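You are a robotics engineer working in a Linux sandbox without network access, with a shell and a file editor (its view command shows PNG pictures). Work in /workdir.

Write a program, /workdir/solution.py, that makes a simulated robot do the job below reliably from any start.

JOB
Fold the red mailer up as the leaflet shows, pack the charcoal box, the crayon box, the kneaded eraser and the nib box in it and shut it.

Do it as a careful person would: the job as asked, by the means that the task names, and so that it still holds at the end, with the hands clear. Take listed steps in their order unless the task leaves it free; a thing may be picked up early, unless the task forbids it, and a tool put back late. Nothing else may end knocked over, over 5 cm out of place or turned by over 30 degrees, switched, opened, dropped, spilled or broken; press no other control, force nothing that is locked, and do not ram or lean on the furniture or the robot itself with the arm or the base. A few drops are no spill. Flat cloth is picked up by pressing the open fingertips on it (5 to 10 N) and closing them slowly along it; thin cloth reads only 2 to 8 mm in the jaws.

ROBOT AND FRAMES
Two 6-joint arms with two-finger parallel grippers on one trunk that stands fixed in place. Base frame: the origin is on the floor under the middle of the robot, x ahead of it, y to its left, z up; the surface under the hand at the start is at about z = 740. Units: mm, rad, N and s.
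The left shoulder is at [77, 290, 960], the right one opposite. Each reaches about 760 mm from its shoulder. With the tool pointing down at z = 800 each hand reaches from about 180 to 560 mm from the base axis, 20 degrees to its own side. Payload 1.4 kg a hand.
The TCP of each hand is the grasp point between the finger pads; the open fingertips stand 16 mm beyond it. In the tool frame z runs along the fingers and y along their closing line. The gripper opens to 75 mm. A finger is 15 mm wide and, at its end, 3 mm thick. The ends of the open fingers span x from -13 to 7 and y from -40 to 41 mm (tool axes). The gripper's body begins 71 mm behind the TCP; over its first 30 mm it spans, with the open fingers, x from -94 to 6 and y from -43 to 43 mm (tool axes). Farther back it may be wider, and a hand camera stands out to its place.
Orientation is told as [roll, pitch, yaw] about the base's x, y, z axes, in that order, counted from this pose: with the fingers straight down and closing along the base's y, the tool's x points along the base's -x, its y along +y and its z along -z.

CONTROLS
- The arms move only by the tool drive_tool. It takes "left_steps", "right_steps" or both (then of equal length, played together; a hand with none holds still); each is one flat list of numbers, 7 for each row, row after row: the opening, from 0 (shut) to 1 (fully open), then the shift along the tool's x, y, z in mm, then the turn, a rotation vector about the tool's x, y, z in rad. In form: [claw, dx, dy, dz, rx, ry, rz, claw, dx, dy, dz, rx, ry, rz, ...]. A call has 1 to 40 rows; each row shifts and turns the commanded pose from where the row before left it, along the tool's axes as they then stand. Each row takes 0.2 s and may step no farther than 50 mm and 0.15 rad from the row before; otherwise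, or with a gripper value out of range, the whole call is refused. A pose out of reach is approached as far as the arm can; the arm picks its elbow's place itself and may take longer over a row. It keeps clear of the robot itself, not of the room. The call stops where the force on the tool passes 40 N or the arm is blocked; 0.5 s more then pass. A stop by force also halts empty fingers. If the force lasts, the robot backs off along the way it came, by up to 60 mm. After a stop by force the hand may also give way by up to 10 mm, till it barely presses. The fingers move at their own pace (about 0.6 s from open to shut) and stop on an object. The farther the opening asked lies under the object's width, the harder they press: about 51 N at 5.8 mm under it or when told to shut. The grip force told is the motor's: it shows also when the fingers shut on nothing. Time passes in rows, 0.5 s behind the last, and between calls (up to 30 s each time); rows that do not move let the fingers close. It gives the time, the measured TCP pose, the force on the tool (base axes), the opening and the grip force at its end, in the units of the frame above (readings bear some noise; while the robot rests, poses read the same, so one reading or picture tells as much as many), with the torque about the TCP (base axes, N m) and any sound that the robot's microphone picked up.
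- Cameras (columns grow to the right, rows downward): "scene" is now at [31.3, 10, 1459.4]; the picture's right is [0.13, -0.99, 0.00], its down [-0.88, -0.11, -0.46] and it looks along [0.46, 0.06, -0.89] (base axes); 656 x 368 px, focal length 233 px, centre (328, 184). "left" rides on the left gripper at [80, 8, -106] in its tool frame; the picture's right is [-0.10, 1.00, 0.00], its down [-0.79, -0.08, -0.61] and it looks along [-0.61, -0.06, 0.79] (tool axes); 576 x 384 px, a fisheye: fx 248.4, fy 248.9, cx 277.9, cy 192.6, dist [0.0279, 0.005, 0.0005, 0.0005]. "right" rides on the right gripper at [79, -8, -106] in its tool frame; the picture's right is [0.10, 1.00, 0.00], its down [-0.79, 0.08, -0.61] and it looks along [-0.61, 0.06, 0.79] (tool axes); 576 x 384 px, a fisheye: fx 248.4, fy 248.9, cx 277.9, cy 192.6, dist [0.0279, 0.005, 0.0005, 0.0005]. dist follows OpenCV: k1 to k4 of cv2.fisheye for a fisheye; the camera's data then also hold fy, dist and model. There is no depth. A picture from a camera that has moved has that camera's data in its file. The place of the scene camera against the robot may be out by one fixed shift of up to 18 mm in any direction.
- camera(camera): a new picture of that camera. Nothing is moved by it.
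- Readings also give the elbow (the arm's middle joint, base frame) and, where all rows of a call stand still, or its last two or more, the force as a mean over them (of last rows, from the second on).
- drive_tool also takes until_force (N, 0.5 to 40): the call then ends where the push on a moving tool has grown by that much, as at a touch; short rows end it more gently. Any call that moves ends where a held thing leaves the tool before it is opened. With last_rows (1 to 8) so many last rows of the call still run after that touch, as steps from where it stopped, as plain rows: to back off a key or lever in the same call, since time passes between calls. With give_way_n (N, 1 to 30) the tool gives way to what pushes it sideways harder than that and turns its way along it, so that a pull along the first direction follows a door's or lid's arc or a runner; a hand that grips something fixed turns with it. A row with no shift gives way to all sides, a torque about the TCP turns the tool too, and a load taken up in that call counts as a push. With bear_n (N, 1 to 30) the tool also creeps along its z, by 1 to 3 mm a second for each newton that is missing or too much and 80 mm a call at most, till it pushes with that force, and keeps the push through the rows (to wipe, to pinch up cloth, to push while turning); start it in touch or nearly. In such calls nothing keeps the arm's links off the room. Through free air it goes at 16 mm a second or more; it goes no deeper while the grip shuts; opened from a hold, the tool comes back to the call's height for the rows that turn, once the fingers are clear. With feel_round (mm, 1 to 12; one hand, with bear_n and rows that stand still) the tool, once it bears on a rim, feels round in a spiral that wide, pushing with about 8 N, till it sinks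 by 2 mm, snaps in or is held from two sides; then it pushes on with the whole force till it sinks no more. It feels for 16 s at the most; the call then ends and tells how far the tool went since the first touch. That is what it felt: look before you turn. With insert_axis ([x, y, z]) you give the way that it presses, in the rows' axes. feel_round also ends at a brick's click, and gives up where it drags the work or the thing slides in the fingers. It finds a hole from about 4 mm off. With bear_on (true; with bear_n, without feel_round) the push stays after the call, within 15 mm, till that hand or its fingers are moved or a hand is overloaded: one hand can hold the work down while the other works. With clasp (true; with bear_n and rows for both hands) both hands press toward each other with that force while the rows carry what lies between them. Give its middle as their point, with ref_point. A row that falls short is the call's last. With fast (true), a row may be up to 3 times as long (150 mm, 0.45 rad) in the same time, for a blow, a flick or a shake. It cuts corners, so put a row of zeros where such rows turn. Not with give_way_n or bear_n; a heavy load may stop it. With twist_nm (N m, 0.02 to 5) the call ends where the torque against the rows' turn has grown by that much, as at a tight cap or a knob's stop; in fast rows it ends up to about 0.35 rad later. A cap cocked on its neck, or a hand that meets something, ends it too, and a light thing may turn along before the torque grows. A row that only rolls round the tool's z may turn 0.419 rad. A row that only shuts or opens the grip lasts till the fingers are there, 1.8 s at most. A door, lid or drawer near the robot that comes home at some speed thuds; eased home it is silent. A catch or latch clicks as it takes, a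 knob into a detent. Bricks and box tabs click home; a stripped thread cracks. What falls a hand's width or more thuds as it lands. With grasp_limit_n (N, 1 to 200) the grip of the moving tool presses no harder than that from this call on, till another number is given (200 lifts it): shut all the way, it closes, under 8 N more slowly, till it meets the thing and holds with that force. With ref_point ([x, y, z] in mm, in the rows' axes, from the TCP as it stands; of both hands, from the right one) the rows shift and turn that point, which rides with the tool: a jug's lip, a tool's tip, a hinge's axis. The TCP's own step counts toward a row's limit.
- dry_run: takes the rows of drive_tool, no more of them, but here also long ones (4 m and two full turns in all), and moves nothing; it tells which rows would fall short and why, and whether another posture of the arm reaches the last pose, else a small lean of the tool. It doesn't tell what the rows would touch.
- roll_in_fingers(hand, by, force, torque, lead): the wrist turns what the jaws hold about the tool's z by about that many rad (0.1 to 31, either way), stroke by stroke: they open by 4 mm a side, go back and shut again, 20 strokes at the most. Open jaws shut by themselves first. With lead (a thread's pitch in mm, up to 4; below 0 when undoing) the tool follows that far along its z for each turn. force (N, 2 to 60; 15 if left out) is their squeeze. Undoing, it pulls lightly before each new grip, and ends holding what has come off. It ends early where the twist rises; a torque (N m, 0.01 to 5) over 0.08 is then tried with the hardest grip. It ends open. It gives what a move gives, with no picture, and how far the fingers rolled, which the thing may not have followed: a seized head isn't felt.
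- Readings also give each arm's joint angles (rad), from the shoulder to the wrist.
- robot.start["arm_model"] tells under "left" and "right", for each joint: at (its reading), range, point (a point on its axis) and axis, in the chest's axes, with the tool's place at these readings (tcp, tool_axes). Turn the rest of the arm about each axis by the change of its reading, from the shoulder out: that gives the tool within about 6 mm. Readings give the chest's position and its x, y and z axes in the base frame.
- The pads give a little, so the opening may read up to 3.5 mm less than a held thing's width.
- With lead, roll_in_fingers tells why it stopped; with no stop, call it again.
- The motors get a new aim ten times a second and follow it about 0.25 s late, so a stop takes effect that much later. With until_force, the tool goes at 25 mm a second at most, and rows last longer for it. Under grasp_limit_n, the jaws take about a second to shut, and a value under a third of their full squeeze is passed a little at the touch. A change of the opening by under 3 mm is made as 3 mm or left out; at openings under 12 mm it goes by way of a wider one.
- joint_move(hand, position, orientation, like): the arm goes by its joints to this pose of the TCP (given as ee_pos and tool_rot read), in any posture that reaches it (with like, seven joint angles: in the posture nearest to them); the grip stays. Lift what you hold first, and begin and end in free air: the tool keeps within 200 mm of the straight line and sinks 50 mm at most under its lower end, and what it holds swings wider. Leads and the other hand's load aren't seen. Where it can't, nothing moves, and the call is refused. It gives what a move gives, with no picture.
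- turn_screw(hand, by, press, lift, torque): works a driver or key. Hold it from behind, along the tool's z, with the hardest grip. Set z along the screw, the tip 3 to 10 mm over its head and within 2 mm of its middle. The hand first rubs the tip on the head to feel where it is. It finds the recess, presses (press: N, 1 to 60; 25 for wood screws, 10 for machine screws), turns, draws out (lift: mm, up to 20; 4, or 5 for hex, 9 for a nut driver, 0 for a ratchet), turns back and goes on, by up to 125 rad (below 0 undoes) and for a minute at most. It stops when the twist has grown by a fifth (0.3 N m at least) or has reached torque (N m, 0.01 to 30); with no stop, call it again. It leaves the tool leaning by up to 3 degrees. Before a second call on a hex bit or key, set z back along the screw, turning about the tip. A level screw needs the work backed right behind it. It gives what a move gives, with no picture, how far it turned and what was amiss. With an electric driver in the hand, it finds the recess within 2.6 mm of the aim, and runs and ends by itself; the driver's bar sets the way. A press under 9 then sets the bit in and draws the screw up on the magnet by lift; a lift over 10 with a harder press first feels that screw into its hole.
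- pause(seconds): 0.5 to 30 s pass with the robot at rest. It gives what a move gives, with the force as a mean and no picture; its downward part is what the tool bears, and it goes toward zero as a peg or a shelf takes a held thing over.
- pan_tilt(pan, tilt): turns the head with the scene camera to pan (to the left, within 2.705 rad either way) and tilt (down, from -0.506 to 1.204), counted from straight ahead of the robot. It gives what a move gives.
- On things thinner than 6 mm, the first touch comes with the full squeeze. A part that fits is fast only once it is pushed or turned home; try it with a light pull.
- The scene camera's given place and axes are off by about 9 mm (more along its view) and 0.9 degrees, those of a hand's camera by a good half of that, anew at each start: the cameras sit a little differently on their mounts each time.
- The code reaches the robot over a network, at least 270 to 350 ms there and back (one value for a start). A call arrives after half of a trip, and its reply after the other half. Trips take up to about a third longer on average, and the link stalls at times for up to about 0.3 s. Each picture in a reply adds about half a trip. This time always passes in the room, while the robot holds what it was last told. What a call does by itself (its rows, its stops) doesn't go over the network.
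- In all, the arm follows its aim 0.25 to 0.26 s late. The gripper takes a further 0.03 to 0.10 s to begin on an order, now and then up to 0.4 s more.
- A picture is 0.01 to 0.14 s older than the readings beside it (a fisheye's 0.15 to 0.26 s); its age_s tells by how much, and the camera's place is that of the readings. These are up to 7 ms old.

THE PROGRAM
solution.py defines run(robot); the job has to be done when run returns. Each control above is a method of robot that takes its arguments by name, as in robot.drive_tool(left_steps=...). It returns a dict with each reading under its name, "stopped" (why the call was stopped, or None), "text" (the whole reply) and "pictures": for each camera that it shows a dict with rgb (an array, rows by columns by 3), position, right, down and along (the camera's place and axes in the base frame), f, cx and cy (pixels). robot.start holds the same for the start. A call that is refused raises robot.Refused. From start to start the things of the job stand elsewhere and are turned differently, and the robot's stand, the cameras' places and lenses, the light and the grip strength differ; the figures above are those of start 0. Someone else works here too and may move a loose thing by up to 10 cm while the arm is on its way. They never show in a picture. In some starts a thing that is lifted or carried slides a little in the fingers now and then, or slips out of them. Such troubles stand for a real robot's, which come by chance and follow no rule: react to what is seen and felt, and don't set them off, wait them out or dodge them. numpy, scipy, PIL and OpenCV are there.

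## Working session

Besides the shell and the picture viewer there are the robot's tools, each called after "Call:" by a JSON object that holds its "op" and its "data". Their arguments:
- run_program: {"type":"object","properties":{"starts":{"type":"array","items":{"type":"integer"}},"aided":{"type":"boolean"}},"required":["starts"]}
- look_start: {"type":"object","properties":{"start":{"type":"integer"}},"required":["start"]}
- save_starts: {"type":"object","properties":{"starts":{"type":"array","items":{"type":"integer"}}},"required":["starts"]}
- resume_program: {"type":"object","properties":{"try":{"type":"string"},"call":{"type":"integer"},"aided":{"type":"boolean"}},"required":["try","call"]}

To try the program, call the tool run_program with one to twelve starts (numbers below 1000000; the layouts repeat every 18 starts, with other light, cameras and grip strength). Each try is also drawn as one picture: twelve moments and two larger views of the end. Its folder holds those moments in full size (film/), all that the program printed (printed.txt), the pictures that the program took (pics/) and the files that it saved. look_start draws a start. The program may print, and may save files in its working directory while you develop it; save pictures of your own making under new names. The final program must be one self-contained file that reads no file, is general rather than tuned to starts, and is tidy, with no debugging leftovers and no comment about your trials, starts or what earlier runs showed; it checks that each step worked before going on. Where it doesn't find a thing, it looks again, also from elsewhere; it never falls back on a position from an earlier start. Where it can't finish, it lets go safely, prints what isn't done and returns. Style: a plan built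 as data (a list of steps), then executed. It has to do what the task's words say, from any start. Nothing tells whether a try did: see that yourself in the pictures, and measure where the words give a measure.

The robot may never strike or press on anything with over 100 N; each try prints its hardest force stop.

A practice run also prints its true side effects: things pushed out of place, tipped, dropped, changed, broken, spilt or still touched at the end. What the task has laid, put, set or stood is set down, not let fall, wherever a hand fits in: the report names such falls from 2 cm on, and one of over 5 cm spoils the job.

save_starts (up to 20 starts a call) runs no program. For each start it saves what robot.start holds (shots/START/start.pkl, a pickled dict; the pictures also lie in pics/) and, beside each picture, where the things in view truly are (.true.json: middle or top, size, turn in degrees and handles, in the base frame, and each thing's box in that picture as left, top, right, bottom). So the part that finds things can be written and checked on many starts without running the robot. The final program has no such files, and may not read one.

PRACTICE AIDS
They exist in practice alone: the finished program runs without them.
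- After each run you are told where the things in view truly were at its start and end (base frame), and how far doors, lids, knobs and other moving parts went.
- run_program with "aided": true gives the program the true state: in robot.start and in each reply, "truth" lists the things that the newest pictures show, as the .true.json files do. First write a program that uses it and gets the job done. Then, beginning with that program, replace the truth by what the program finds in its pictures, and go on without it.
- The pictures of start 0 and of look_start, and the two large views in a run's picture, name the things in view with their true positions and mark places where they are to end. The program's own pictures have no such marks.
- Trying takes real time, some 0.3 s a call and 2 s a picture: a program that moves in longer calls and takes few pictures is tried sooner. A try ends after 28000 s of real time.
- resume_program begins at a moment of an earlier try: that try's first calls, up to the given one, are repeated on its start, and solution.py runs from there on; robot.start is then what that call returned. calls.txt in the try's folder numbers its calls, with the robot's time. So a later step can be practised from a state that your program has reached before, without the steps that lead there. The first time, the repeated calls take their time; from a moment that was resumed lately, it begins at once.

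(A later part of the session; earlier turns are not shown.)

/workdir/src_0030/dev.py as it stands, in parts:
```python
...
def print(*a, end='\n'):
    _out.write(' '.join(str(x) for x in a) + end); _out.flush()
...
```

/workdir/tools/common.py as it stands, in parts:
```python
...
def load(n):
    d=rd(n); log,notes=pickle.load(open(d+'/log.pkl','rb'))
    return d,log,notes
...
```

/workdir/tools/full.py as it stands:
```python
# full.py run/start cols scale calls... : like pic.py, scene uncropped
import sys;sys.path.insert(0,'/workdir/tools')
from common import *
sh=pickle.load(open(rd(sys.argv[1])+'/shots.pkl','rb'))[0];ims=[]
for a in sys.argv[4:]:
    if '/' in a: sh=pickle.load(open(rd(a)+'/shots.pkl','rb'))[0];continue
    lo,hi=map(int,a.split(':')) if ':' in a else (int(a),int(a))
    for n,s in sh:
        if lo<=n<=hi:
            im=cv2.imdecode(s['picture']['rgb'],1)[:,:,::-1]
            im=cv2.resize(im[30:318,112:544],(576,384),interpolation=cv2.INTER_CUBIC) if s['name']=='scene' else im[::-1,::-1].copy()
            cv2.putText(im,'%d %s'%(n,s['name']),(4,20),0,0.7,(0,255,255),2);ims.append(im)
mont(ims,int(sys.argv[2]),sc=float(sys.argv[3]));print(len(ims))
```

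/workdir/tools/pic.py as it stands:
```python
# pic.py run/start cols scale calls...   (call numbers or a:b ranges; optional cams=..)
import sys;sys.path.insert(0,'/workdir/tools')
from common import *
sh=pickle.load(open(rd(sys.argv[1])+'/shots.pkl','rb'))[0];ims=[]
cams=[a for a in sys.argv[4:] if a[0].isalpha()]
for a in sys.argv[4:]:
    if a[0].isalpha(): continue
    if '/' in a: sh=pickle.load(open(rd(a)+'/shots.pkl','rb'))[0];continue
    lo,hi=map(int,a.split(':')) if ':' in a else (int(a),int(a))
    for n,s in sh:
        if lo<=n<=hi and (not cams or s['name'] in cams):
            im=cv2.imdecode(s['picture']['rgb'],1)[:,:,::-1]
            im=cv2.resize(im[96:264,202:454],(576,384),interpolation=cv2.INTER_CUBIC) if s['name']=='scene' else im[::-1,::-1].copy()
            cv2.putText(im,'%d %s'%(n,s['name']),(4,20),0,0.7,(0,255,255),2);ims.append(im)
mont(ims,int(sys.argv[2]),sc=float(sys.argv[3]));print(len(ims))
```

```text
truly, at the start (base frame, mm): red mailer middle [399.0, -32.0, 741.0], turned 93.0 degrees; charcoal box middle [335.0, 263.0, 748.0], turned 101.0 degrees; red mailer inside top [395.0, -32.0, 743.0], turned 93.0 degrees; crayon box middle [424.0, -293.0, 748.0], turned 94.0 degrees; kneaded eraser middle [520.0, 243.0, 748.0], turned -178.0 degrees; nib box middle [326.0, -426.0, 748.0], turned -31.0 degrees; red mailer right back ear middle [318.0, 82.0, 741.0], turned to 0.0 degrees (shut 90.0, open 0.0); red mailer left back ear middle [328.0, -152.0, 741.0], turned to 0.0 degrees (shut 90.0, open 0.0); red mailer left outer wall middle [405.0, -157.0, 741.0], turned to -0.0 degrees (shut 90.0, open 0.0); red mailer left wall top middle [406.0, -187.0, 741.0], turned to -0.0 degrees (shut 90.0, open 0.0); red mailer left inner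 wall middle [408.0, -215.0, 741.0], turned to -0.0 degrees (shut 90.0, open 0.0); red mailer right outer wall middle [394.0, 93.0, 741.0], turned to -0.0 degrees (shut 90.0, open 0.0); red mailer right wall top middle [392.0, 123.0, 741.0], turned to -0.0 degrees (shut 90.0, open 0.0); red mailer right lid wing middle [240.0, 67.0, 741.0], turned to 0.0 degrees (shut 90.0, open 0.0); red mailer right inner wall middle [391.0, 152.0, 741.0], turned to -0.0 degrees (shut 90.0, open 0.0); red mailer left lid wing middle [249.0, -145.0, 741.0], turned to 0.0 degrees (shut 90.0, open 0.0)
truly, at the end (base frame, mm): red mailer right wall top middle [408.0, -102.0, 794.0], turned to 94.3 degrees (shut 90.0, open 0.0); red mailer right outer wall middle [408.0, -105.0, 768.0], turned to 89.5 degrees (shut 90.0, open 0.0); red mailer left wall top middle [417.0, 88.0, 794.0], turned to 94.9 degrees (shut 90.0, open 0.0); red mailer right inner wall middle [408.0, -98.0, 768.0], turned to 84.9 degrees (shut 90.0, open 0.0); red mailer right lid wing middle [409.0, -93.0, 773.0], turned to 90.6 degrees (shut 90.0, open 0.0); red mailer left outer wall middle [417.0, 92.0, 768.0], turned to 89.5 degrees (shut 90.0, open 0.0); red mailer left inner wall middle [417.0, 85.0, 768.0], turned to 84.3 degrees (shut 90.0, open 0.0); red mailer left lid wing middle [417.0, 79.0, 773.0], turned to 93.7 degrees (shut 90.0, open 0.0); red mailer lid middle [413.0, -7.0, 792.0], turned to 91.2 degrees (shut 90.0, open 0.0); red mailer front wall middle [361.0, -4.0, 768.0], turned to 89.2 degrees (shut 90.0, open 0.0); red mailer tuck flap middle [364.0, -4.0, 767.0], turned to 88.3 degrees (shut 90.0, open 0.0); red mailer back wall middle [463.0, -9.0, 768.0], turned to 91.3 degrees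 (shut 90.0, open 0.0); straight arm middle [489.0, -671.0, 747.0], turned -84.0 degrees
truly, parts that move: red mailer right back ear turns from 90 (shut) to 0 (open) degrees: 0 at the start, -27.9 to 141.3 on the way, 89.4 at the end; red mailer left back ear turns from 90 (shut) to 0 (open) degrees: 0 at the start, -27.9 to 142.7 on the way, 89.4 at the end; red mailer left outer wall turns from 90 (shut) to 0 (open) degrees: -0 at the start, -0 to 90.5 on the way, 89.5 at the end; red mailer left wall top turns from 90 (shut) to 0 (open) degrees: -0 at the start, -0.1 to 95 on the way, 94.9 at the end; red mailer left inner wall turns from 90 (shut) to 0 (open) degrees: -0 at the start, -0.1 to 110.9 on the way, 84.3 at the end; red mailer right outer wall turns from 90 (shut) to 0 (open) degrees: -0 at the start, -0 to 90.5 on the way, 89.5 at the end; red mailer right wall top turns from 90 (shut) to 0 (open) degrees: -0 at the start, -0 to 96.6 on the way, 94.3 at the end; red mailer right lid wing turns from 90 (shut) to 0 (open) degrees: 0 at the start, 0 to 156.8 on the way, 90.6 at the end

start 63: the program ran to its end; ended at 1264 s after 438 calls; force stops 0; side effects: none; picture: runs/104_start63/film.png
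truly, at the start (base frame, mm): red mailer middle [460.0, 33.0, 741.0], turned -61.0 degrees; charcoal box middle [580.0, 281.0, 748.0], turned 8.0 degrees; red mailer inside top [463.0, 35.0, 743.0], turned -61.0 degrees; crayon box middle [564.0, -234.0, 748.0], turned 174.0 degrees; kneaded eraser middle [702.0, 268.0, 748.0], turned -73.0 degrees; nib box middle [554.0, -408.0, 748.0], turned -144.0 degrees; bent leg middle [459.0, -683.0, 751.0], turned -95.0 degrees; straight arm middle [589.0, -621.0, 747.0], turned -84.0 degrees; red mailer left inner wall middle [371.0, 194.0, 741.0], turned to -0.0 degrees (shut 90.0, open 0.0); red mailer left wall top middle [385.0, 168.0, 741.0], turned to -0.0 degrees (shut 90.0, open 0.0); red mailer left outer wall middle [399.0, 142.0, 741.0], turned to -0.0 degrees (shut 90.0, open 0.0); red mailer left back ear middle [470.0, 173.0, 741.0], turned to 0.0 degrees (shut 90.0, open 0.0)
truly, at the end (base frame, mm): red mailer right wall top middle [415.0, -92.0, 794.0], turned to 94.7 degrees (shut 90.0, open 0.0); red mailer left wall top middle [424.0, 98.0, 794.0], turned to 94.9 degrees (shut 90.0, open 0.0); red mailer right outer wall middle [415.0, -95.0, 768.0], turned to 89.5 degrees (shut 90.0, open 0.0); red mailer left outer wall middle [425.0, 101.0, 768.0], turned to 89.5 degrees (shut 90.0, open 0.0); red mailer right inner wall middle [415.0, -88.0, 768.0], turned to 84.5 degrees (shut 90.0, open 0.0); red mailer right lid wing middle [416.0, -84.0, 773.0], turned to 88.9 degrees (shut 90.0, open 0.0); red mailer left inner wall middle [424.0, 94.0, 768.0], turned to 84.3 degrees (shut 90.0, open 0.0); red mailer left lid wing middle [425.0, 89.0, 773.0], turned to 94.1 degrees (shut 90.0, open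 0.0); red mailer lid middle [420.0, 3.0, 792.0], turned to 91.2 degrees (shut 90.0, open 0.0); red mailer front wall middle [368.0, 6.0, 768.0], turned to 89.2 degrees (shut 90.0, open 0.0); red mailer tuck flap middle [371.0, 5.0, 767.0], turned to 88.3 degrees (shut 90.0, open 0.0); red mailer back wall middle [471.0, 0.0, 768.0], turned to 91.3 degrees (shut 90.0, open 0.0); straight arm middle [589.0, -621.0, 747.0], turned -84.0 degrees; bent leg middle [459.0, -683.0, 751.0], turned -95.0 degrees
truly, parts that move: red mailer left inner wall turns from 90 (shut) to 0 (open) degrees: -0 at the start, -0 to 111.2 on the way, 84.3 at the end; red mailer left wall top turns from 90 (shut) to 0 (open) degrees: -0 at the start, -0 to 95 on the way, 94.9 at the end; red mailer left outer wall turns from 90 (shut) to 0 (open) degrees: -0 at the start, -0 to 90.5 on the way, 89.5 at the end; red mailer left back ear turns from 90 (shut) to 0 (open) degrees: 0 at the start, -27 to 143.8 on the way, 89.4 at the end; red mailer left front ear turns from 90 (shut) to 0 (open) degrees: -0 at the start, -0 to 142.8 on the way, 89.4 at the end; red mailer left lid wing turns from 90 (shut) to 0 (open) degrees: 0 at the start, 0 to 162.2 on the way, 94.1 at the end; red mailer right front ear turns from 90 (shut) to 0 (open) degrees: -0 at the start, -0 to 146 on the way, 89.4 at the end; red mailer back wall turns from 90 (shut) to 0 (open) degrees: -0 at the start, -0 to 145.9 on the way, 91.3 at the end

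start 65: the program ran to its end; ended at 1335 s after 472 calls; force stops 0; side effects: none; picture: runs/104_start65/film.png
truly, at the start (base frame, mm): red mailer middle [428.0, -80.0, 741.0], turned -77.0 degrees; charcoal box middle [513.0, 135.0, 748.0], turned 9.0 degrees; red mailer inside top [432.0, -79.0, 743.0], turned -77.0 degrees; crayon box middle [339.0, -297.0, 748.0], turned 67.0 degrees; kneaded eraser middle [397.0, 182.0, 748.0], turned 20.0 degrees; nib box middle [619.0, -235.0, 748.0], turned -18.0 degrees; red mailer left front ear middle [327.0, 17.0, 741.0], turned to -0.0 degrees (shut 90.0, open 0.0); red mailer left inner wall middle [387.0, 99.0, 741.0], turned to 0.0 degrees (shut 90.0, open 0.0); red mailer left wall top middle [394.0, 71.0, 741.0], turned to -0.0 degrees (shut 90.0, open 0.0); red mailer left outer wall middle [400.0, 42.0, 741.0], turned to -0.0 degrees (shut 90.0, open 0.0); red mailer right front ear middle [379.0, -211.0, 741.0], turned to -0.0 degrees (shut 90.0, open 0.0); red mailer left back ear middle [477.0, 51.0, 741.0], turned to 0.0 degrees (shut 90.0, open 0.0); red mailer front wall middle [352.0, -97.0, 741.0], turned to 0.0 degrees (shut 90.0, open 0.0); red mailer right outer wall middle [456.0, -202.0, 741.0], turned to -0.0 degrees (shut 90.0, open 0.0); red mailer right wall top middle [462.0, -231.0, 741.0], turned to -0.0 degrees (shut 90.0, open 0.0); red mailer right inner wall middle [469.0, -259.0, 741.0], turned to 0.0 degrees (shut 90.0, open 0.0)
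truly, at the end (base frame, mm): red mailer right wall top middle [409.0, -100.0, 794.0], turned to 94.7 degrees (shut 90.0, open 0.0); red mailer right outer wall middle [409.0, -103.0, 768.0], turned to 89.5 degrees (shut 90.0, open 0.0); red mailer left wall top middle [426.0, 90.0, 794.0], turned to 94.9 degrees (shut 90.0, open 0.0); red mailer right inner wall middle [410.0, -96.0, 768.0], turned to 84.5 degrees (shut 90.0, open 0.0); red mailer right lid wing middle [411.0, -92.0, 773.0], turned to 88.8 degrees (shut 90.0, open 0.0); red mailer left outer wall middle [427.0, 93.0, 768.0], turned to 89.5 degrees (shut 90.0, open 0.0); red mailer left inner wall middle [426.0, 86.0, 768.0], turned to 84.5 degrees (shut 90.0, open 0.0); red mailer left lid wing middle [426.0, 80.0, 773.0], turned to 94.0 degrees (shut 90.0, open 0.0); red mailer lid middle [418.0, -5.0, 792.0], turned to 91.3 degrees (shut 90.0, open 0.0); red mailer front wall middle [366.0, 0.0, 768.0], turned to 89.2 degrees (shut 90.0, open 0.0); red mailer tuck flap middle [369.0, -1.0, 767.0], turned to 88.2 degrees (shut 90.0, open 0.0); red mailer back wall middle [469.0, -10.0, 768.0], turned to 91.3 degrees (shut 90.0, open 0.0); straight arm middle [489.0, -671.0, 747.0], turned -84.0 degrees
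truly, parts that move: red mailer left front ear turns from 90 (shut) to 0 (open) degrees: -0 at the start, -0 to 143.1 on the way, 89.4 at the end; red mailer left inner wall turns from 90 (shut) to 0 (open) degrees: 0 at the start, 0 to 111.3 on the way, 84.5 at the end; red mailer left wall top turns from 90 (shut) to 0 (open) degrees: -0 at the start, -0.1 to 97.1 on the way, 94.9 at the end; red mailer left outer wall turns from 90 (shut) to 0 (open) degrees: -0 at the start, -0 to 90.5 on the way, 89.5 at the end; red mailer right front ear turns from 90 (shut) to 0 (open) degrees: -0 at the start, -0 to 144.4 on the way, 89.4 at the end; red mailer left back ear turns from 90 (shut) to 0 (open) degrees: 0 at the start, -45.8 to 140.6 on the way, 89.4 at the end; red mailer front wall turns from 90 (shut) to 0 (open) degrees: 0 at the start, 0 to 93.9 on the way, 89.2 at the end; red mailer right outer wall turns from 90 (shut) to 0 (open) degrees: -0 at the start, -0 to 90.5 on the way, 89.5 at the end

start 66: the program ran to its end; ended at 1356 s after 493 calls; force stops 0; side effects: none; picture: runs/104_start66/film.png
truly, at the start (base frame, mm): red mailer middle [432.0, -74.0, 741.0], turned -63.0 degrees; charcoal box middle [323.0, 251.0, 748.0], turned -128.0 degrees; red mailer inside top [436.0, -72.0, 743.0], turned -63.0 degrees; crayon box middle [408.0, -296.0, 748.0], turned 111.0 degrees; kneaded eraser middle [439.0, 132.0, 748.0], turned 175.0 degrees; nib box middle [327.0, -313.0, 748.0], turned 117.0 degrees; red mailer left inner wall middle [348.0, 89.0, 741.0], turned to 0.0 degrees (shut 90.0, open 0.0); red mailer left front ear middle [310.0, -5.0, 741.0], turned to -0.0 degrees (shut 90.0, open 0.0); red mailer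 left wall top middle [361.0, 64.0, 741.0], turned to -0.0 degrees (shut 90.0, open 0.0); red mailer left outer wall middle [375.0, 37.0, 741.0], turned to -0.0 degrees (shut 90.0, open 0.0); red mailer front wall middle [363.0, -110.0, 741.0], turned to 0.0 degrees (shut 90.0, open 0.0); red mailer right front ear middle [418.0, -213.0, 741.0], turned to -0.0 degrees (shut 90.0, open 0.0); red mailer left back ear middle [446.0, 65.0, 741.0], turned to 0.0 degrees (shut 90.0, open 0.0); red mailer right outer wall middle [490.0, -185.0, 741.0], turned to -0.0 degrees (shut 90.0, open 0.0); red mailer right wall top middle [503.0, -211.0, 741.0], turned to -0.0 degrees (shut 90.0, open 0.0); red mailer right inner wall middle [517.0, -237.0, 741.0], turned to 0.0 degrees (shut 90.0, open 0.0)
truly, at the end (base frame, mm): red mailer right wall top middle [408.0, -105.0, 794.0], turned to 93.9 degrees (shut 90.0, open 0.0); red mailer left wall top middle [421.0, 85.0, 794.0], turned to 94.9 degrees (shut 90.0, open 0.0); red mailer right outer wall middle [408.0, -109.0, 768.0], turned to 89.5 degrees (shut 90.0, open 0.0); red mailer right inner wall middle [408.0, -102.0, 768.0], turned to 85.3 degrees (shut 90.0, open 0.0); red mailer right lid wing middle [409.0, -97.0, 773.0], turned to 91.0 degrees (shut 90.0, open 0.0); red mailer left outer wall middle [421.0, 88.0, 768.0], turned to 89.5 degrees (shut 90.0, open 0.0); red mailer left inner wall middle [420.0, 81.0, 768.0], turned to 84.3 degrees (shut 90.0, open 0.0); red mailer left lid wing middle [421.0, 75.0, 773.0], turned to 93.8 degrees (shut 90.0, open 0.0); red mailer lid middle [415.0, -10.0, 792.0], turned to 91.3 degrees (shut 90.0, open 0.0); red mailer front wall middle [363.0, -7.0, 768.0],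 turned to 89.2 degrees (shut 90.0, open 0.0); red mailer tuck flap middle [366.0, -7.0, 767.0], turned to 88.3 degrees (shut 90.0, open 0.0); red mailer back wall middle [465.0, -14.0, 768.0], turned to 91.3 degrees (shut 90.0, open 0.0); straight arm middle [489.0, -671.0, 747.0], turned -84.0 degrees
truly, parts that move: red mailer left inner wall turns from 90 (shut) to 0 (open) degrees: 0 at the start, 0 to 111.5 on the way, 84.3 at the end; red mailer left front ear turns from 90 (shut) to 0 (open) degrees: -0 at the start, -0 to 141.8 on the way, 89.4 at the end; red mailer left wall top turns from 90 (shut) to 0 (open) degrees: -0 at the start, -0 to 95.1 on the way, 94.9 at the end; red mailer left outer wall turns from 90 (shut) to 0 (open) degrees: -0 at the start, -0 to 90.5 on the way, 89.5 at the end; red mailer front wall turns from 90 (shut) to 0 (open) degrees: 0 at the start, -1 to 94.4 on the way, 89.2 at the end; red mailer right front ear turns from 90 (shut) to 0 (open) degrees: -0 at the start, -0 to 145.2 on the way, 89.4 at the end; red mailer left back ear turns from 90 (shut) to 0 (open) degrees: 0 at the start, -27.6 to 139.6 on the way, 89.4 at the end; red mailer right outer wall turns from 90 (shut) to 0 (open) degrees: -0 at the start, -0 to 90.5 on the way, 89.5 at the end

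start 68: the program ran to its end; ended at 1400 s after 495 calls; force stops 2, the hardest at 40 N; side effects: none; picture: runs/104_start68/film.png
truly, at the start (base frame, mm): red mailer middle [431.0, -78.0, 741.0], turned -97.0 degrees; charcoal box middle [469.0, 217.0, 748.0], turned 41.0 degrees; red mailer inside top [435.0, -79.0, 743.0], turned -97.0 degrees; crayon box middle [454.0, -370.0, 748.0], turned -86.0 degrees; kneaded eraser middle [350.0, 185.0, 748.0], turned -41.0 degrees; nib box middle [304.0, -335.0, 748.0], turned 71.0 degrees; red mailer left front ear middle [368.0, 47.0, 741.0], turned to -0.0 degrees (shut 90.0, open 0.0); red mailer front wall middle [354.0, -69.0, 741.0], turned to 0.0 degrees (shut 90.0, open 0.0); red mailer right inner wall middle [410.0, -261.0, 741.0], turned to 0.0 degrees (shut 90.0, open 0.0); red mailer right front ear middle [341.0, -186.0, 741.0], turned to -0.0 degrees (shut 90.0, open 0.0); red mailer right wall top middle [413.0, -232.0, 741.0], turned to -0.0 degrees (shut 90.0, open 0.0); red mailer left outer wall middle [445.0, 46.0, 741.0], turned to -0.0 degrees (shut 90.0, open 0.0); red mailer left wall top middle [448.0, 76.0, 741.0], turned to -0.0 degrees (shut 90.0, open 0.0); red mailer right outer wall middle [417.0, -202.0, 741.0], turned to -0.0 degrees (shut 90.0, open 0.0); red mailer left inner wall middle [452.0, 105.0, 741.0], turned to 0.0 degrees (shut 90.0, open 0.0); red mailer right back ear middle [494.0, -203.0, 741.0], turned to 0.0 degrees (shut 90.0, open 0.0)
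truly, at the end (base frame, mm): red mailer right wall top middle [407.0, -98.0, 794.0], turned to 94.3 degrees (shut 90.0, open 0.0); red mailer right outer wall middle [407.0, -101.0, 768.0], turned to 89.5 degrees (shut 90.0, open 0.0); red mailer left wall top middle [416.0, 93.0, 794.0], turned to 94.9 degrees (shut 90.0, open 0.0); red mailer right inner wall middle [407.0, -94.0, 768.0], turned to 84.9 degrees (shut 90.0, open 0.0); red mailer right lid wing middle [408.0, -90.0, 773.0], turned to 88.8 degrees (shut 90.0, open 0.0); red mailer left outer wall middle [416.0, 96.0, 768.0], turned to 89.5 degrees (shut 90.0, open 0.0); red mailer left inner wall middle [415.0, 89.0, 768.0], turned to 84.5 degrees (shut 90.0, open 0.0); red mailer left lid wing middle [416.0, 83.0, 773.0], turned to 94.4 degrees (shut 90.0, open 0.0); red mailer lid middle [412.0, -3.0, 792.0], turned to 91.3 degrees (shut 90.0, open 0.0); red mailer front wall middle [360.0, 0.0, 768.0], turned to 89.2 degrees (shut 90.0, open 0.0); red mailer tuck flap middle [363.0, 0.0, 767.0], turned to 88.3 degrees (shut 90.0, open 0.0); red mailer back wall middle [462.0, -5.0, 768.0], turned to 91.3 degrees (shut 90.0, open 0.0); straight arm middle [489.0, -671.0, 747.0], turned -84.0 degrees
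truly, parts that move: red mailer left front ear turns from 90 (shut) to 0 (open) degrees: -0 at the start, -0 to 145.7 on the way, 89.4 at the end; red mailer front wall turns from 90 (shut) to 0 (open) degrees: 0 at the start, 0 to 95.2 on the way, 89.2 at the end; red mailer right inner wall turns from 90 (shut) to 0 (open) degrees: 0 at the start, -0.3 to 111.3 on the way, 84.9 at the end; red mailer right front ear turns from 90 (shut) to 0 (open) degrees: -0 at the start, -0 to 145.6 on the way, 89.4 at the end; red mailer right wall top turns from 90 (shut) to 0 (open) degrees: -0 at the start, -0.2 to 98.3 on the way, 94.3 at the end; red mailer left outer wall turns from 90 (shut) to 0 (open) degrees: -0 at the start, -0 to 90.5 on the way, 89.5 at the end; red mailer left wall top turns from 90 (shut) to 0 (open) degrees: -0 at the start, -0 to 95.5 on the way, 94.9 at the end; red mailer right outer wall turns from 90 (shut) to 0 (open) degrees: -0 at the start, -0 to 90.5 on the way, 89.5 at the end

start 69: the program ran to its end; ended at 1340 s after 500 calls; force stops 0; side effects: none; picture: runs/104_start69/film.png
truly, at the start (base frame, mm): red mailer middle [316.0, -28.0, 741.0], turned -79.0 degrees; charcoal box middle [475.0, 261.0, 748.0], turned -109.0 degrees; red mailer inside top [320.0, -28.0, 743.0], turned -79.0 degrees; crayon box middle [289.0, -315.0, 748.0], turned 172.0 degrees; kneaded eraser middle [485.0, 354.0, 748.0], turned -39.0 degrees; nib box middle [508.0, -176.0, 748.0], turned -161.0 degrees; red mailer left back ear middle [369.0, 101.0, 741.0], turned to 0.0 degrees (shut 90.0, open 0.0); red mailer left inner wall middle [281.0, 152.0, 741.0], turned to 0.0 degrees (shut 90.0, open 0.0); red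 mailer left wall top middle [286.0, 124.0, 741.0], turned to -0.0 degrees (shut 90.0, open 0.0); red mailer left outer wall middle [292.0, 94.0, 741.0], turned to -0.0 degrees (shut 90.0, open 0.0); red mailer left lid wing middle [448.0, 105.0, 741.0], turned to 0.0 degrees (shut 90.0, open 0.0); red mailer right outer wall middle [340.0, -151.0, 741.0], turned to -0.0 degrees (shut 90.0, open 0.0); red mailer right front ear middle [263.0, -158.0, 741.0], turned to -0.0 degrees (shut 90.0, open 0.0); red mailer right wall top middle [345.0, -180.0, 741.0], turned to -0.0 degrees (shut 90.0, open 0.0); red mailer right inner wall middle [351.0, -209.0, 741.0], turned to 0.0 degrees (shut 90.0, open 0.0); red mailer front wall middle [240.0, -43.0, 741.0], turned to 0.0 degrees (shut 90.0, open 0.0)
truly, at the end (base frame, mm): red mailer right wall top middle [387.0, -107.0, 794.0], turned to 93.2 degrees (shut 90.0, open 0.0); red mailer right outer wall middle [387.0, -110.0, 768.0], turned to 89.5 degrees (shut 90.0, open 0.0); red mailer left wall top middle [400.0, 83.0, 794.0], turned to 94.4 degrees (shut 90.0, open 0.0); red mailer right inner wall middle [387.0, -103.0, 768.0], turned to 86.0 degrees (shut 90.0, open 0.0); red mailer right lid wing middle [388.0, -99.0, 773.0], turned to 88.8 degrees (shut 90.0, open 0.0); red mailer left outer wall middle [400.0, 87.0, 768.0], turned to 89.5 degrees (shut 90.0, open 0.0); red mailer left inner wall middle [399.0, 80.0, 768.0], turned to 84.9 degrees (shut 90.0, open 0.0); red mailer left lid wing middle [400.0, 74.0, 773.0], turned to 93.8 degrees (shut 90.0, open 0.0); red mailer lid middle [394.0, -12.0, 792.0], turned to 91.4 degrees (shut 90.0, open 0.0); red mailer front wall middle [342.0, -8.0,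 768.0], turned to 89.3 degrees (shut 90.0, open 0.0); red mailer tuck flap middle [345.0, -8.0, 767.0], turned to 88.1 degrees (shut 90.0, open 0.0); red mailer back wall middle [444.0, -15.0, 768.0], turned to 91.2 degrees (shut 90.0, open 0.0); straight arm middle [439.0, -621.0, 747.0], turned -84.0 degrees; bent leg middle [309.0, -683.0, 751.0], turned -95.0 degrees; leaflet middle [710.0, 104.0, 873.0], turned -80.0 degrees
truly, parts that move: red mailer left back ear turns from 90 (shut) to 0 (open) degrees: 0 at the start, -27.4 to 141.1 on the way, 89.4 at the end; red mailer left inner wall turns from 90 (shut) to 0 (open) degrees: 0 at the start, 0 to 111.4 on the way, 84.9 at the end; red mailer left wall top turns from 90 (shut) to 0 (open) degrees: -0 at the start, -0 to 94.8 on the way, 94.4 at the end; red mailer left outer wall turns from 90 (shut) to 0 (open) degrees: -0 at the start, -0 to 90.1 on the way, 89.5 at the end; red mailer left lid wing turns from 90 (shut) to 0 (open) degrees: 0 at the start, 0 to 162.1 on the way, 93.8 at the end; red mailer right outer wall turns from 90 (shut) to 0 (open) degrees: -0 at the start, -0 to 90.5 on the way, 89.5 at the end; red mailer right front ear turns from 90 (shut) to 0 (open) degrees: -0 at the start, -0 to 143.5 on the way, 89.4 at the end; red mailer right wall top turns from 90 (shut) to 0 (open) degrees: -0 at the start, -0 to 94.7 on the way, 93.2 at the end

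start 70: the program ran to its end; ended at 1407 s after 497 calls; force stops 1, the hardest at 40 N; side effects: none; picture: runs/104_start70/film.png
truly, at the start (base frame, mm): red mailer middle [329.0, -65.0, 741.0], turned -67.0 degrees; charcoal box middle [449.0, 250.0, 748.0], turned 47.0 degrees; red mailer inside top [333.0, -64.0, 743.0], turned -67.0 degrees; crayon box middle [503.0, -308.0, 748.0], turned 82.0 degrees; kneaded eraser middle [566.0, 144.0, 748.0], turned -131.0 degrees; nib box middle [347.0, -343.0, 748.0], turned 138.0 degrees; red mailer left back ear middle [354.0, 73.0, 741.0], turned to 0.0 degrees (shut 90.0, open 0.0); red mailer left wall top middle [268.0, 77.0, 741.0], turned to -0.0 degrees (shut 90.0, open 0.0); red mailer left inner wall middle [257.0, 104.0, 741.0], turned to 0.0 degrees (shut 90.0, open 0.0); red mailer left outer wall middle [280.0, 50.0, 741.0], turned to -0.0 degrees (shut 90.0, open 0.0); red mailer left lid wing middle [430.0, 93.0, 741.0], turned to 0.0 degrees (shut 90.0, open 0.0); red mailer left front ear middle [213.0, 12.0, 741.0], turned to -0.0 degrees (shut 90.0, open 0.0); red mailer right front ear middle [305.0, -203.0, 741.0], turned to -0.0 degrees (shut 90.0, open 0.0); red mailer back wall middle [401.0, -35.0, 741.0], turned to -0.0 degrees (shut 90.0, open 0.0); red mailer front wall middle [258.0, -96.0, 741.0], turned to 0.0 degrees (shut 90.0, open 0.0); red mailer right outer wall middle [378.0, -180.0, 741.0], turned to -0.0 degrees (shut 90.0, open 0.0)
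truly, at the end (base frame, mm): red mailer right wall top middle [408.0, -108.0, 794.0], turned to 94.7 degrees (shut 90.0, open 0.0); red mailer right outer wall middle [407.0, -112.0, 768.0], turned to 89.5 degrees (shut 90.0, open 0.0); red mailer left wall top middle [421.0, 82.0, 794.0], turned to 94.9 degrees (shut 90.0, open 0.0); red mailer right inner wall middle [408.0, -105.0, 768.0], turned to 84.5 degrees (shut 90.0, open 0.0); red mailer right lid wing middle [409.0, -101.0, 773.0], turned to 88.8 degrees (shut 90.0, open 0.0); red mailer left outer wall middle [421.0, 85.0, 768.0], turned to 89.5 degrees (shut 90.0, open 0.0); red mailer left inner wall middle [421.0, 78.0, 768.0], turned to 84.3 degrees (shut 90.0, open 0.0); red mailer left lid wing middle [421.0, 72.0, 773.0], turned to 94.6 degrees (shut 90.0, open 0.0); red mailer lid middle [415.0, -13.0, 792.0], turned to 91.3 degrees (shut 90.0, open 0.0); red mailer front wall middle [362.0, -10.0, 768.0], turned to 89.2 degrees (shut 90.0, open 0.0); red mailer back wall middle [465.0, -17.0, 768.0], turned to 91.3 degrees (shut 90.0, open 0.0); straight arm middle [439.0, -671.0, 747.0], turned -84.0 degrees
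truly, parts that move: red mailer left back ear turns from 90 (shut) to 0 (open) degrees: 0 at the start, -41.9 to 137.5 on the way, 89.4 at the end; red mailer left wall top turns from 90 (shut) to 0 (open) degrees: -0 at the start, -0.1 to 95 on the way, 94.9 at the end; red mailer left inner wall turns from 90 (shut) to 0 (open) degrees: 0 at the start, -0.1 to 111.7 on the way, 84.3 at the end; red mailer left outer wall turns from 90 (shut) to 0 (open) degrees: -0 at the start, -0 to 90.5 on the way, 89.5 at the end; red mailer left lid wing turns from 90 (shut) to 0 (open) degrees: 0 at the start, 0 to 163.4 on the way, 94.6 at the end; red mailer left front ear turns from 90 (shut) to 0 (open) degrees: -0 at the start, -0 to 144.1 on the way, 89.4 at the end; red mailer right front ear turns from 90 (shut) to 0 (open) degrees: -0 at the start, -0 to 147.6 on the way, 89.4 at the end; red mailer back wall turns from 90 (shut) to 0 (open) degrees: -0 at the start, -0 to 150.1 on the way, 91.3 at the end

start 71: the program ran to its end; ended at 1291 s after 454 calls; force stops 0; side effects: none; picture: runs/104_start71/film.png
truly, at the start (base frame, mm): red mailer middle [464.0, 122.0, 741.0], turned -80.0 degrees; charcoal box middle [605.0, 360.0, 748.0], turned -178.0 degrees; red mailer inside top [468.0, 123.0, 743.0], turned -80.0 degrees; crayon box middle [377.0, -90.0, 748.0], turned -76.0 degrees; kneaded eraser middle [452.0, 421.0, 748.0], turned -174.0 degrees; nib box middle [500.0, -186.0, 748.0], turned 40.0 degrees; bent leg middle [409.0, -583.0, 751.0], turned -95.0 degrees; straight arm middle [539.0, -521.0, 747.0], turned -84.0 degrees; red mailer left inner wall middle [433.0, 303.0, 741.0], turned to 0.0 degrees (shut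 90.0, open 0.0); red mailer left wall top middle [438.0, 274.0, 741.0], turned to -0.0 degrees (shut 90.0, open 0.0); red mailer left front ear middle [369.0, 224.0, 741.0], turned to -0.0 degrees (shut 90.0, open 0.0); red mailer right inner wall middle [495.0, -59.0, 741.0], turned to 0.0 degrees (shut 90.0, open 0.0); red mailer left outer wall middle [443.0, 245.0, 741.0], turned to -0.0 degrees (shut 90.0, open 0.0)
truly, at the end (base frame, mm): red mailer right wall top middle [404.0, -108.0, 794.0], turned to 93.9 degrees (shut 90.0, open 0.0); red mailer right outer wall middle [403.0, -111.0, 768.0], turned to 89.5 degrees (shut 90.0, open 0.0); red mailer right inner wall middle [404.0, -104.0, 768.0], turned to 85.4 degrees (shut 90.0, open 0.0); red mailer right lid wing middle [405.0, -100.0, 773.0], turned to 89.8 degrees (shut 90.0, open 0.0); red mailer left wall top middle [415.0, 82.0, 794.0], turned to 94.5 degrees (shut 90.0, open 0.0); red mailer left outer wall middle [416.0, 86.0, 768.0], turned to 89.5 degrees (shut 90.0, open 0.0); red mailer left inner wall middle [415.0, 79.0, 768.0], turned to 84.7 degrees (shut 90.0, open 0.0); red mailer left lid wing middle [415.0, 73.0, 773.0], turned to 94.7 degrees (shut 90.0, open 0.0); red mailer lid middle [410.0, -13.0, 792.0], turned to 91.2 degrees (shut 90.0, open 0.0); red mailer front wall middle [358.0, -9.0, 768.0], turned to 89.2 degrees (shut 90.0, open 0.0); red mailer tuck flap middle [361.0, -10.0, 767.0], turned to 88.3 degrees (shut 90.0, open 0.0); bent leg middle [409.0, -583.0, 751.0], turned -95.0 degrees; straight arm middle [539.0, -521.0, 747.0], turned -84.0 degrees; red mailer back wall middle [460.0, -16.0, 768.0], turned to 91.3 degrees (shut 90.0, open 0.0)
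truly, parts that move: red mailer left inner wall turns from 90 (shut) to 0 (open) degrees: 0 at the start, 0 to 111.3 on the way, 84.7 at the end; red mailer left wall top turns from 90 (shut) to 0 (open) degrees: -0 at the start, -0.1 to 95 on the way, 94.5 at the end; red mailer left front ear turns from 90 (shut) to 0 (open) degrees: -0 at the start, -0 to 145.1 on the way, 89.4 at the end; red mailer right inner wall turns from 90 (shut) to 0 (open) degrees: 0 at the start, 0 to 111 on the way, 85.4 at the end; red mailer left outer wall turns from 90 (shut) to 0 (open) degrees: -0 at the start, -0 to 90.5 on the way, 89.5 at the end; red mailer left back ear turns from 90 (shut) to 0 (open) degrees: 0 at the start, -67.7 to 141.9 on the way, 89.4 at the end; red mailer front wall turns from 90 (shut) to 0 (open) degrees: 0 at the start, -0.9 to 94.1 on the way, 89.2 at the end; red mailer left lid wing turns from 90 (shut) to 0 (open) degrees: 0 at the start, 0 to 163.7 on the way, 94.7 at the end

start 72: the program ran to its end; ended at 1799 s after 440 calls; force stops 0; side effects: none; picture: runs/104_start72/film.png
truly, at the start (base frame, mm): red mailer middle [362.0, -55.0, 741.0], turned 70.0 degrees; charcoal box middle [250.0, 348.0, 748.0], turned -70.0 degrees; red mailer inside top [358.0, -53.0, 743.0], turned 70.0 degrees; crayon box middle [448.0, -322.0, 748.0], turned 61.0 degrees; kneaded eraser middle [336.0, 211.0, 748.0], turned 171.0 degrees; nib box middle [585.0, -184.0, 748.0], turned 41.0 degrees; red mailer right back ear middle [330.0, 82.0, 741.0], turned to 0.0 degrees (shut 90.0, open 0.0); red mailer right lid wing middle [253.0, 99.0, 741.0], turned to 0.0 degrees (shut 90.0, open 0.0); red mailer right wall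 top middle [415.0, 91.0, 741.0], turned to -0.0 degrees (shut 90.0, open 0.0); red mailer right outer wall middle [405.0, 63.0, 741.0], turned to -0.0 degrees (shut 90.0, open 0.0); red mailer right inner wall middle [425.0, 118.0, 741.0], turned to -0.0 degrees (shut 90.0, open 0.0); red mailer lid middle [217.0, -1.0, 741.0], turned to -0.0 degrees (shut 90.0, open 0.0); red mailer back wall middle [288.0, -28.0, 741.0], turned to -0.0 degrees (shut 90.0, open 0.0); red mailer left back ear middle [249.0, -138.0, 741.0], turned to 0.0 degrees (shut 90.0, open 0.0); red mailer left lid wing middle [180.0, -101.0, 741.0], turned to 0.0 degrees (shut 90.0, open 0.0); red mailer tuck flap middle [149.0, 24.0, 741.0], turned to -0.0 degrees (shut 90.0, open 0.0)
truly, at the end (base frame, mm): red mailer middle [445.0, 771.0, 74.0], turned -21.0 degrees; charcoal box middle [472.0, 321.0, 748.0], turned -29.0 degrees; red mailer inside top [444.0, 767.0, 77.0], turned -21.0 degrees; crayon box middle [470.0, -339.0, 748.0], turned 30.0 degrees; kneaded eraser middle [371.0, 304.0, 748.0], turned -180.0 degrees; nib box middle [570.0, -282.0, 748.0], turned 30.0 degrees; straight arm middle [439.0, -621.0, 747.0], turned -84.0 degrees; bent leg middle [309.0, -683.0, 751.0], turned -95.0 degrees
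truly, parts that move: red mailer right back ear turns from 90 (shut) to 0 (open) degrees: 0 at the start, -27.9 to 142.6 on the way, 89.5 at the end; red mailer right lid wing turns from 90 (shut) to 0 (open) degrees: 0 at the start, 0 to 0.1 on the way, 0.1 at the end; red mailer right wall top turns from 90 (shut) to 0 (open) degrees: -0 at the start, -0 to 94.8 on the way, 75.5 at the end; red mailer right outer wall turns from 90 (shut) to 0 (open) degrees: -0 at the start, -0 to 90.5 on the way, 89.6 at the end; red mailer right inner wall turns from 90 (shut) to 0 (open) degrees: -0 at the start, -0 to 111.6 on the way, 103.5 at the end; red mailer lid turns from 90 (shut) to 0 (open) degrees: -0 at the start, -13.8 to 4.9 on the way, 0.8 at the end; red mailer back wall turns from 90 (shut) to 0 (open) degrees: -0 at the start, -0 to 146.8 on the way, 88.7 at the end; red mailer left back ear turns from 90 (shut) to 0 (open) degrees: 0 at the start, -27.9 to 139.8 on the way, 89.4 at the end
```

```bash
cd /workdir; cut -c1-170 runs/104_start58/out.txt | head -60; echo ------; sed -n '/roll the first/,$p' runs/104_start72/out.txt | cut -c1-220 | head -70
```

```text
== 0 find the mailer and measure the arms t=0
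    28 [0.2 3.4 4.7 2.7 6.8 3.5 3.  2.  3.5 4.3 6.6 2.3 3.6 2.6 2.6 4.  1.4 3.9 2.3 2.6 4.4 3.5 3.7 1.7 3.2 1.8 2.5 0.1] [483.47771646 -79.1669958    2.42554422] 816.0
    near 344.0 [[ 788.  -240.   740. ]
 [ 825.5  196.   990. ]]
== 58 find the things to pack t=141
== 58 make room t=141
  72 look q 0.93 moved [1 0 0] 
    seek nib box ['s', 'l', 'r'] 0.49 [ 533.  -370.    -0.6] err [0. 0. 0.]
    seek nib box ['s', 'l', 'r'] 0.56 [ 543.  -360.     0.8] err [0. 0. 0.]
== 75 make room t=179
  88 look q 0.92 moved [0 0 0] 
== 88 make room t=217
make room: the left hand cannot reach far enough
    ['make_room:1925', 'park:1912', 'pick:1876', 'go:1010']
  99 look q 0.92 moved [0 1 0] 
== 99 make room t=245
make room: the left hand cannot reach far enough
    ['make_room:1925', 'park:1912', 'pick:1876', 'go:1010']
 110 look q 0.92 moved [0 0 0] 
== 110 make room t=269
make room: the left hand cannot reach far enough
    ['make_room:1925', 'park:1912', 'pick:1876', 'go:1010']
 121 look q 0.91 moved [0 0 0] 
== 121 make room t=293
make room: the left hand cannot reach far enough
    ['make_room:1925', 'park:1912', 'pick:1876', 'go:1010']
 132 look q 0.92 moved [0 0 0] 
== 132 make room t=317
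make room: the left hand cannot reach far enough
    ['make_room:1925', 'park:1912', 'pick:1876', 'go:1010']
 143 look q 0.92 moved [0 0 0] 
== 143 make room t=341
make room: the left hand cannot reach far enough
    ['make_room:1925', 'park:1912', 'pick:1876', 'go:1010']
 154 look q 0.92 moved [ 0 -1  0] 
== 154 make room t=366
make room: the left hand cannot reach far enough
    ['make_room:1925', 'park:1912', 'pick:1876', 'go:1010']
 165 look q 0.93 moved [0 1 0] 
== 165 make room t=390
make room: the left hand cannot reach far enough
    ['make_room:1925', 'park:1912', 'pick:1876', 'go:1010']
 176 look q 0.91 moved [0 0 0] 
== 176 make room t=414
make room: the left hand cannot reach far enough
    ['make_room:1925', 'park:1912', 'pick:1876', 'go:1010']
 187 look q 0.92 moved [0 0 0] 
== 187 make room t=438
make room: the left hand cannot reach far enough
    ['make_room:1925', 'park:1912', 'pick:1876', 'go:1010']
 198 look q 0.92 moved [0 0 0] 
== 198 make room t=461
make room: the left hand cannot reach far enough
    ['make_room:1925', 'park:1912', 'pick:1876', 'go:1010']
 209 look q 0.92 moved [ 0 -1  0] 
== 209 make room t=486
make room: the left hand cannot reach far enough
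    ['make_room:1925', 'park:1912', 'pick:1876', 'go:1010']
 220 look q 0.92 moved [0 0 0] 
FAILED make room
------
== 248 roll the first side wall in t=714
 251 square l off [-1  6  1] F [ 1 -1 -1] w 0.0
 256 look q 0.92 moved [0 0 0] {'back': 88}
 262 up l off [ 6 -8 -6] F [-1  0 -2] w 49.9
 263 168 l off [ 6 -7 -3] F [-3  1 -4] w 26.2
 265 TEXT ['heard: click']
 265 stroke l off [ 0 -4 -3] F [0 0 1] w 9.3
 266 off l off [ 0  0 -1] F [ 0 -1  1] w 32.3
 268 pressed l off [0 0 2] F [  0   0 -23] w 0.0
 273 look q 0.88 moved [-1  5 -1] {'outer L': 91, 'top L': 63, 'inner L': 63, 'wing L': 1}
== 273 roll the second side wall in t=788
 282 look q 0.92 moved [1 0 0] {'front': 90}
 288 look q 0.94 moved [0 1 0] 
 295 up r off [-7 -6 -2] F [ 1  0 -3] w 49.9
 296 168 r off [-8 -5 -1] F [ 4  1 -4] w 26.6
 300 TEXT ['stopped in row 13 (right hand): the held thing left the tool; the commanded']
 300 stroke r off [-1 -1  9] F [-1  4 -8] w 8.6
 302 TEXT ['stopped in row 4 (right hand): the held thing left the tool; the commanded ']
 303 TEXT ['stopped in row 18 (right hand): the held thing left the tool; the commanded', 'stopped in row 4 (right hand): the held thing left the tool; the commanded ']
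 303 stroke r off [ 0 -6 -5] F [1 1 2] w 9.3
 304 stroke r off [-2  4 11] F [-1  4 -8] w 9.0
 305 off r off [-1  0 -1] F [0 0 0] w 31.7
 323 look q 0.29 moved [0 0 0] {'outer R': 90, 'top R': 78, 'wing R': -1}
roll the second side wall in: the mailer is not seen clearly
    ['fold_side:1603', 'look:2209', 'look:976']
 327 TEXT ['heard: thud']
 344 look q 0.28 moved [0 0 0] {'outer L': 90, 'top L': 90, 'wing L': 1, 'outer R': 90, 'top R': 78, 'wing R': -1}
roll the second side wall in: the mailer is not seen clearly
    ['<lambda>:2094', 'look:2209', 'look:976']
== 350 roll the second side wall in t=1183
 365 look q 0.36 moved [0 0 0] {'outer L': 90, 'top L': 90, 'wing L': 1, 'outer R': 90, 'top R': 78, 'wing R': -1}
roll the second side wall in: the mailer is not seen clearly
    ['<lambda>:2094', 'look:2209', 'look:976']
== 371 roll the second side wall in t=1334
 386 look q 0.26 moved [0 0 0] {'outer L': 90, 'top L': 90, 'wing L': 1, 'outer R': 90, 'top R': 78, 'wing R': -1}
roll the second side wall in: the mailer is not seen clearly
    ['<lambda>:2094', 'look:2209', 'look:976']
== 392 roll the second side wall in t=1484
 407 look q 0.27 moved [0 0 0] {'outer L': 90, 'top L': 90, 'wing L': 1, 'outer R': 90, 'top R': 78, 'wing R': -1}
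roll the second side wall in: the mailer is not seen clearly
    ['<lambda>:2094', 'look:2209', 'look:976']
== 413 roll the second side wall in t=1634
 428 look q 0.27 moved [0 0 0] {'outer L': 90, 'top L': 90, 'wing L': 1, 'outer R': 90, 'top R': 78, 'wing R': -1}
roll the second side wall in: the mailer is not seen clearly
    ['<lambda>:2094', 'look:2209', 'look:976']
FAILED roll the second side wall in
cpu 1132
```

```bash
cd /workdir; python tools/full.py 104/72 4 0.75 286:288 305:332; cat > tools/calls.py <<'E'
import sys;sys.path.insert(0,'/workdir/tools')
from common import *
d,log,notes=load(sys.argv[1])
for i in range(int(sys.argv[2]),int(sys.argv[3])+1):
    n,k,x=log[i]
    if 'right_ee_pos' in x:
        print(i,n[:5],'%.1f'%x['time_s'],*['%s%d>%.1f'%(h[0],len(k[h+'_steps'])//7,k[h+'_steps'][-7]*75) for h in ('left','right') if h+'_steps' in k],
          *['| %s %s F%s w%.1f g%d'%(h[0].upper(),np.round(x[h+'_ee_pos']).astype(int),np.round(x[h+'_force']).astype(int),x[h+'_grip_width'],x[h+'_grasp_force']) for h in ('left','right')],(x['stopped'] or '')[:50])
E
python tools/calls.py 104/72 284 328
```

```text
17
284 drive 815.2 l9>0.0 | L [365  72 782] F[0 1 2] w2.6 g50 | R [ 335 -300  918] F[-2  1  0] w0.0 g39 
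285 drive 816.6 l2>0.0 | L [359  71 783] F[ 3 -1  0] w2.6 g51 | R [ 335 -300  918] F[-3  0  0] w0.0 g39 
286 drive 818.3 l4>0.0 | L [358  74 780] F[ 0  0 13] w2.6 g50 | R [ 335 -300  918] F[-4  1 -1] w0.0 g39 
289 drive 820.8 l1>0.0 | L [358  74 780] F[ 0  1 14] w2.6 g51 | R [ 335 -300  918] F[-2  0 -1] w0.0 g39 
290 drive 824.2 r12>0.0 | L [358  74 780] F[ 0  1 14] w2.6 g51 | R [ 401 -242  765] F[0 0 1] w0.0 g40 
291 drive 828.0 l14>0.0 r14>0.0 | L [360  78 786] F[ 2 -2 -1] w2.6 g50 | R [ 401 -209  758] F[ 2  0 -2] w0.0 g39 
292 drive 831.0 l9>0.0 r9>0.0 | L [357  74 780] F[ 0  2 14] w2.6 g51 | R [ 398 -202  778] F[ 2 -2 -3] w0.0 g39 
293 drive 832.7 r4>0.0 | L [357  74 780] F[ 0  2 13] w2.6 g51 | R [ 399 -184  808] F[ 2 -2 -1] w0.0 g39 
294 drive 836.7 r14>10.0 | L [357  74 780] F[-1  1 12] w2.6 g51 | R [388 -97 845] F[-2 -4  1] w9.9 g0 
295 drive 840.5 r14>50.0 | L [357  74 780] F[-2  2 14] w2.6 g51 | R [394 -86 784] F[-1  1  4] w49.9 g0 
296 drive 842.5 r5>26.0 | L [357  74 780] F[-1  1 13] w2.6 g50 | R [393 -96 767] F[-1  5  4] w26.6 g1 
297 drive 845.1 r8>0.0 | L [358  73 780] F[-2  2 15] w2.6 g50 | R [395 -97 768] F[ 1  2 -2] w8.3 g51 
298 drive 849.1 r26>8.5 | L [359  71 781] F[-1  0  4] w2.6 g50 | R [395 -97 778] F[ 0  1 -1] w8.6 g43 stopped in row 13 (right hand): the held thing lef
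299 drive 851.0 l4>0.0 | L [358  74 780] F[ 0 -2  8] w2.6 g51 | R [395 -97 778] F[0 0 3] w8.6 g43 
300 drive 854.5 r13>8.5 | L [359  74 780] F[ 0  1 14] w2.6 g51 | R [395 -97 777] F[-5 -3  9] w8.6 g42 
301 drive 859.7 r27>9.2 | L [359  72 781] F[ 0 -1  0] w2.6 g50 | R [388 -97 765] F[0 0 1] w9.3 g4 stopped in row 18 (right hand): the held thing lef
302 drive 862.0 l4>0.0 | L [359  72 781] F[0 1 2] w2.6 g51 | R [388 -97 765] F[0 0 0] w9.3 g3 stopped in row 4 (right hand): the held thing left
303 drive 864.8 r9>9.2 | L [360  72 782] F[ 0 -1 -1] w2.6 g51 | R [391 -98 765] F[-2 -1  1] w9.3 g4 
304 drive 871.2 r27>7.8 | L [362  72 781] F[ 0 -1 -1] w2.6 g51 | R [400 -97 780] F[-4 -2  8] w9.0 g31 
305 drive 875.0 r13>32.0 | L [362  72 781] F[0 0 0] w2.6 g51 | R [ 376 -157  830] F[1 1 0] w31.7 g0 
306 drive 880.2 l20>0.0 r20>0.0 | L [331 302 918] F[-2 -1 -1] w2.6 g50 | R [ 335 -299  917] F[-3  0 -1] w0.0 g39 
307 joint 881.3 | L [331 303 917] F[-3  0 -1] w2.6 g51 | R [ 335 -299  917] F[-3  0 -2] w0.0 g39 
308 joint 882.4 | L [331 303 917] F[-2  0  0] w2.6 g51 | R [ 335 -299  917] F[-2  1  0] w0.0 g39 
312 drive 917.5 l12>0.0 r12>0.0 | L [293 416 927] F[-2 -2 -1] w2.6 g51 | R [ 298 -416  928] F[-2  0 -1] w0.0 g39 
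316 drive 952.8 l12>0.0 r12>0.0 | L [432 250 906] F[-3  1 -2] w2.6 g51 | R [ 434 -247  906] F[-5  0 -1] w0.0 g39 
320 drive 988.0 l12>0.0 r12>0.0 | L [421 409 905] F[-4 -2 -2] w2.6 g51 | R [ 425 -410  906] F[-3  1  0] w0.0 g39 
324 drive 1022.6 r9>20.0 | L [421 409 905] F[-4 -1  0] w2.6 g51 | R [ 424 -411  946] F[-2  1 -1] w19.8 g0 
325 drive 1025.2 r8>0.0 | L [421 409 905] F[-5 -2 -2] w2.6 g51 | R [ 336 -297  917] F[4 0 0] w0.0 g38 
326 joint 1026.3 | L [421 409 905] F[-4 -2  0] w2.6 g51 | R [ 336 -297  917] F[3 0 1] w0.0 g39 
327 drive 1029.4 l9>22.6 | L [421 409 946] F[-6 -2 -2] w22.7 g0 | R [ 336 -297  917] F[3 0 0] w0.0 g39 
328 drive 1031.9 l8>0.0 | L [335 299 918] F[3 1 0] w0.0 g39 | R [ 336 -297  917] F[3 0 0] w0.0 g39 
```

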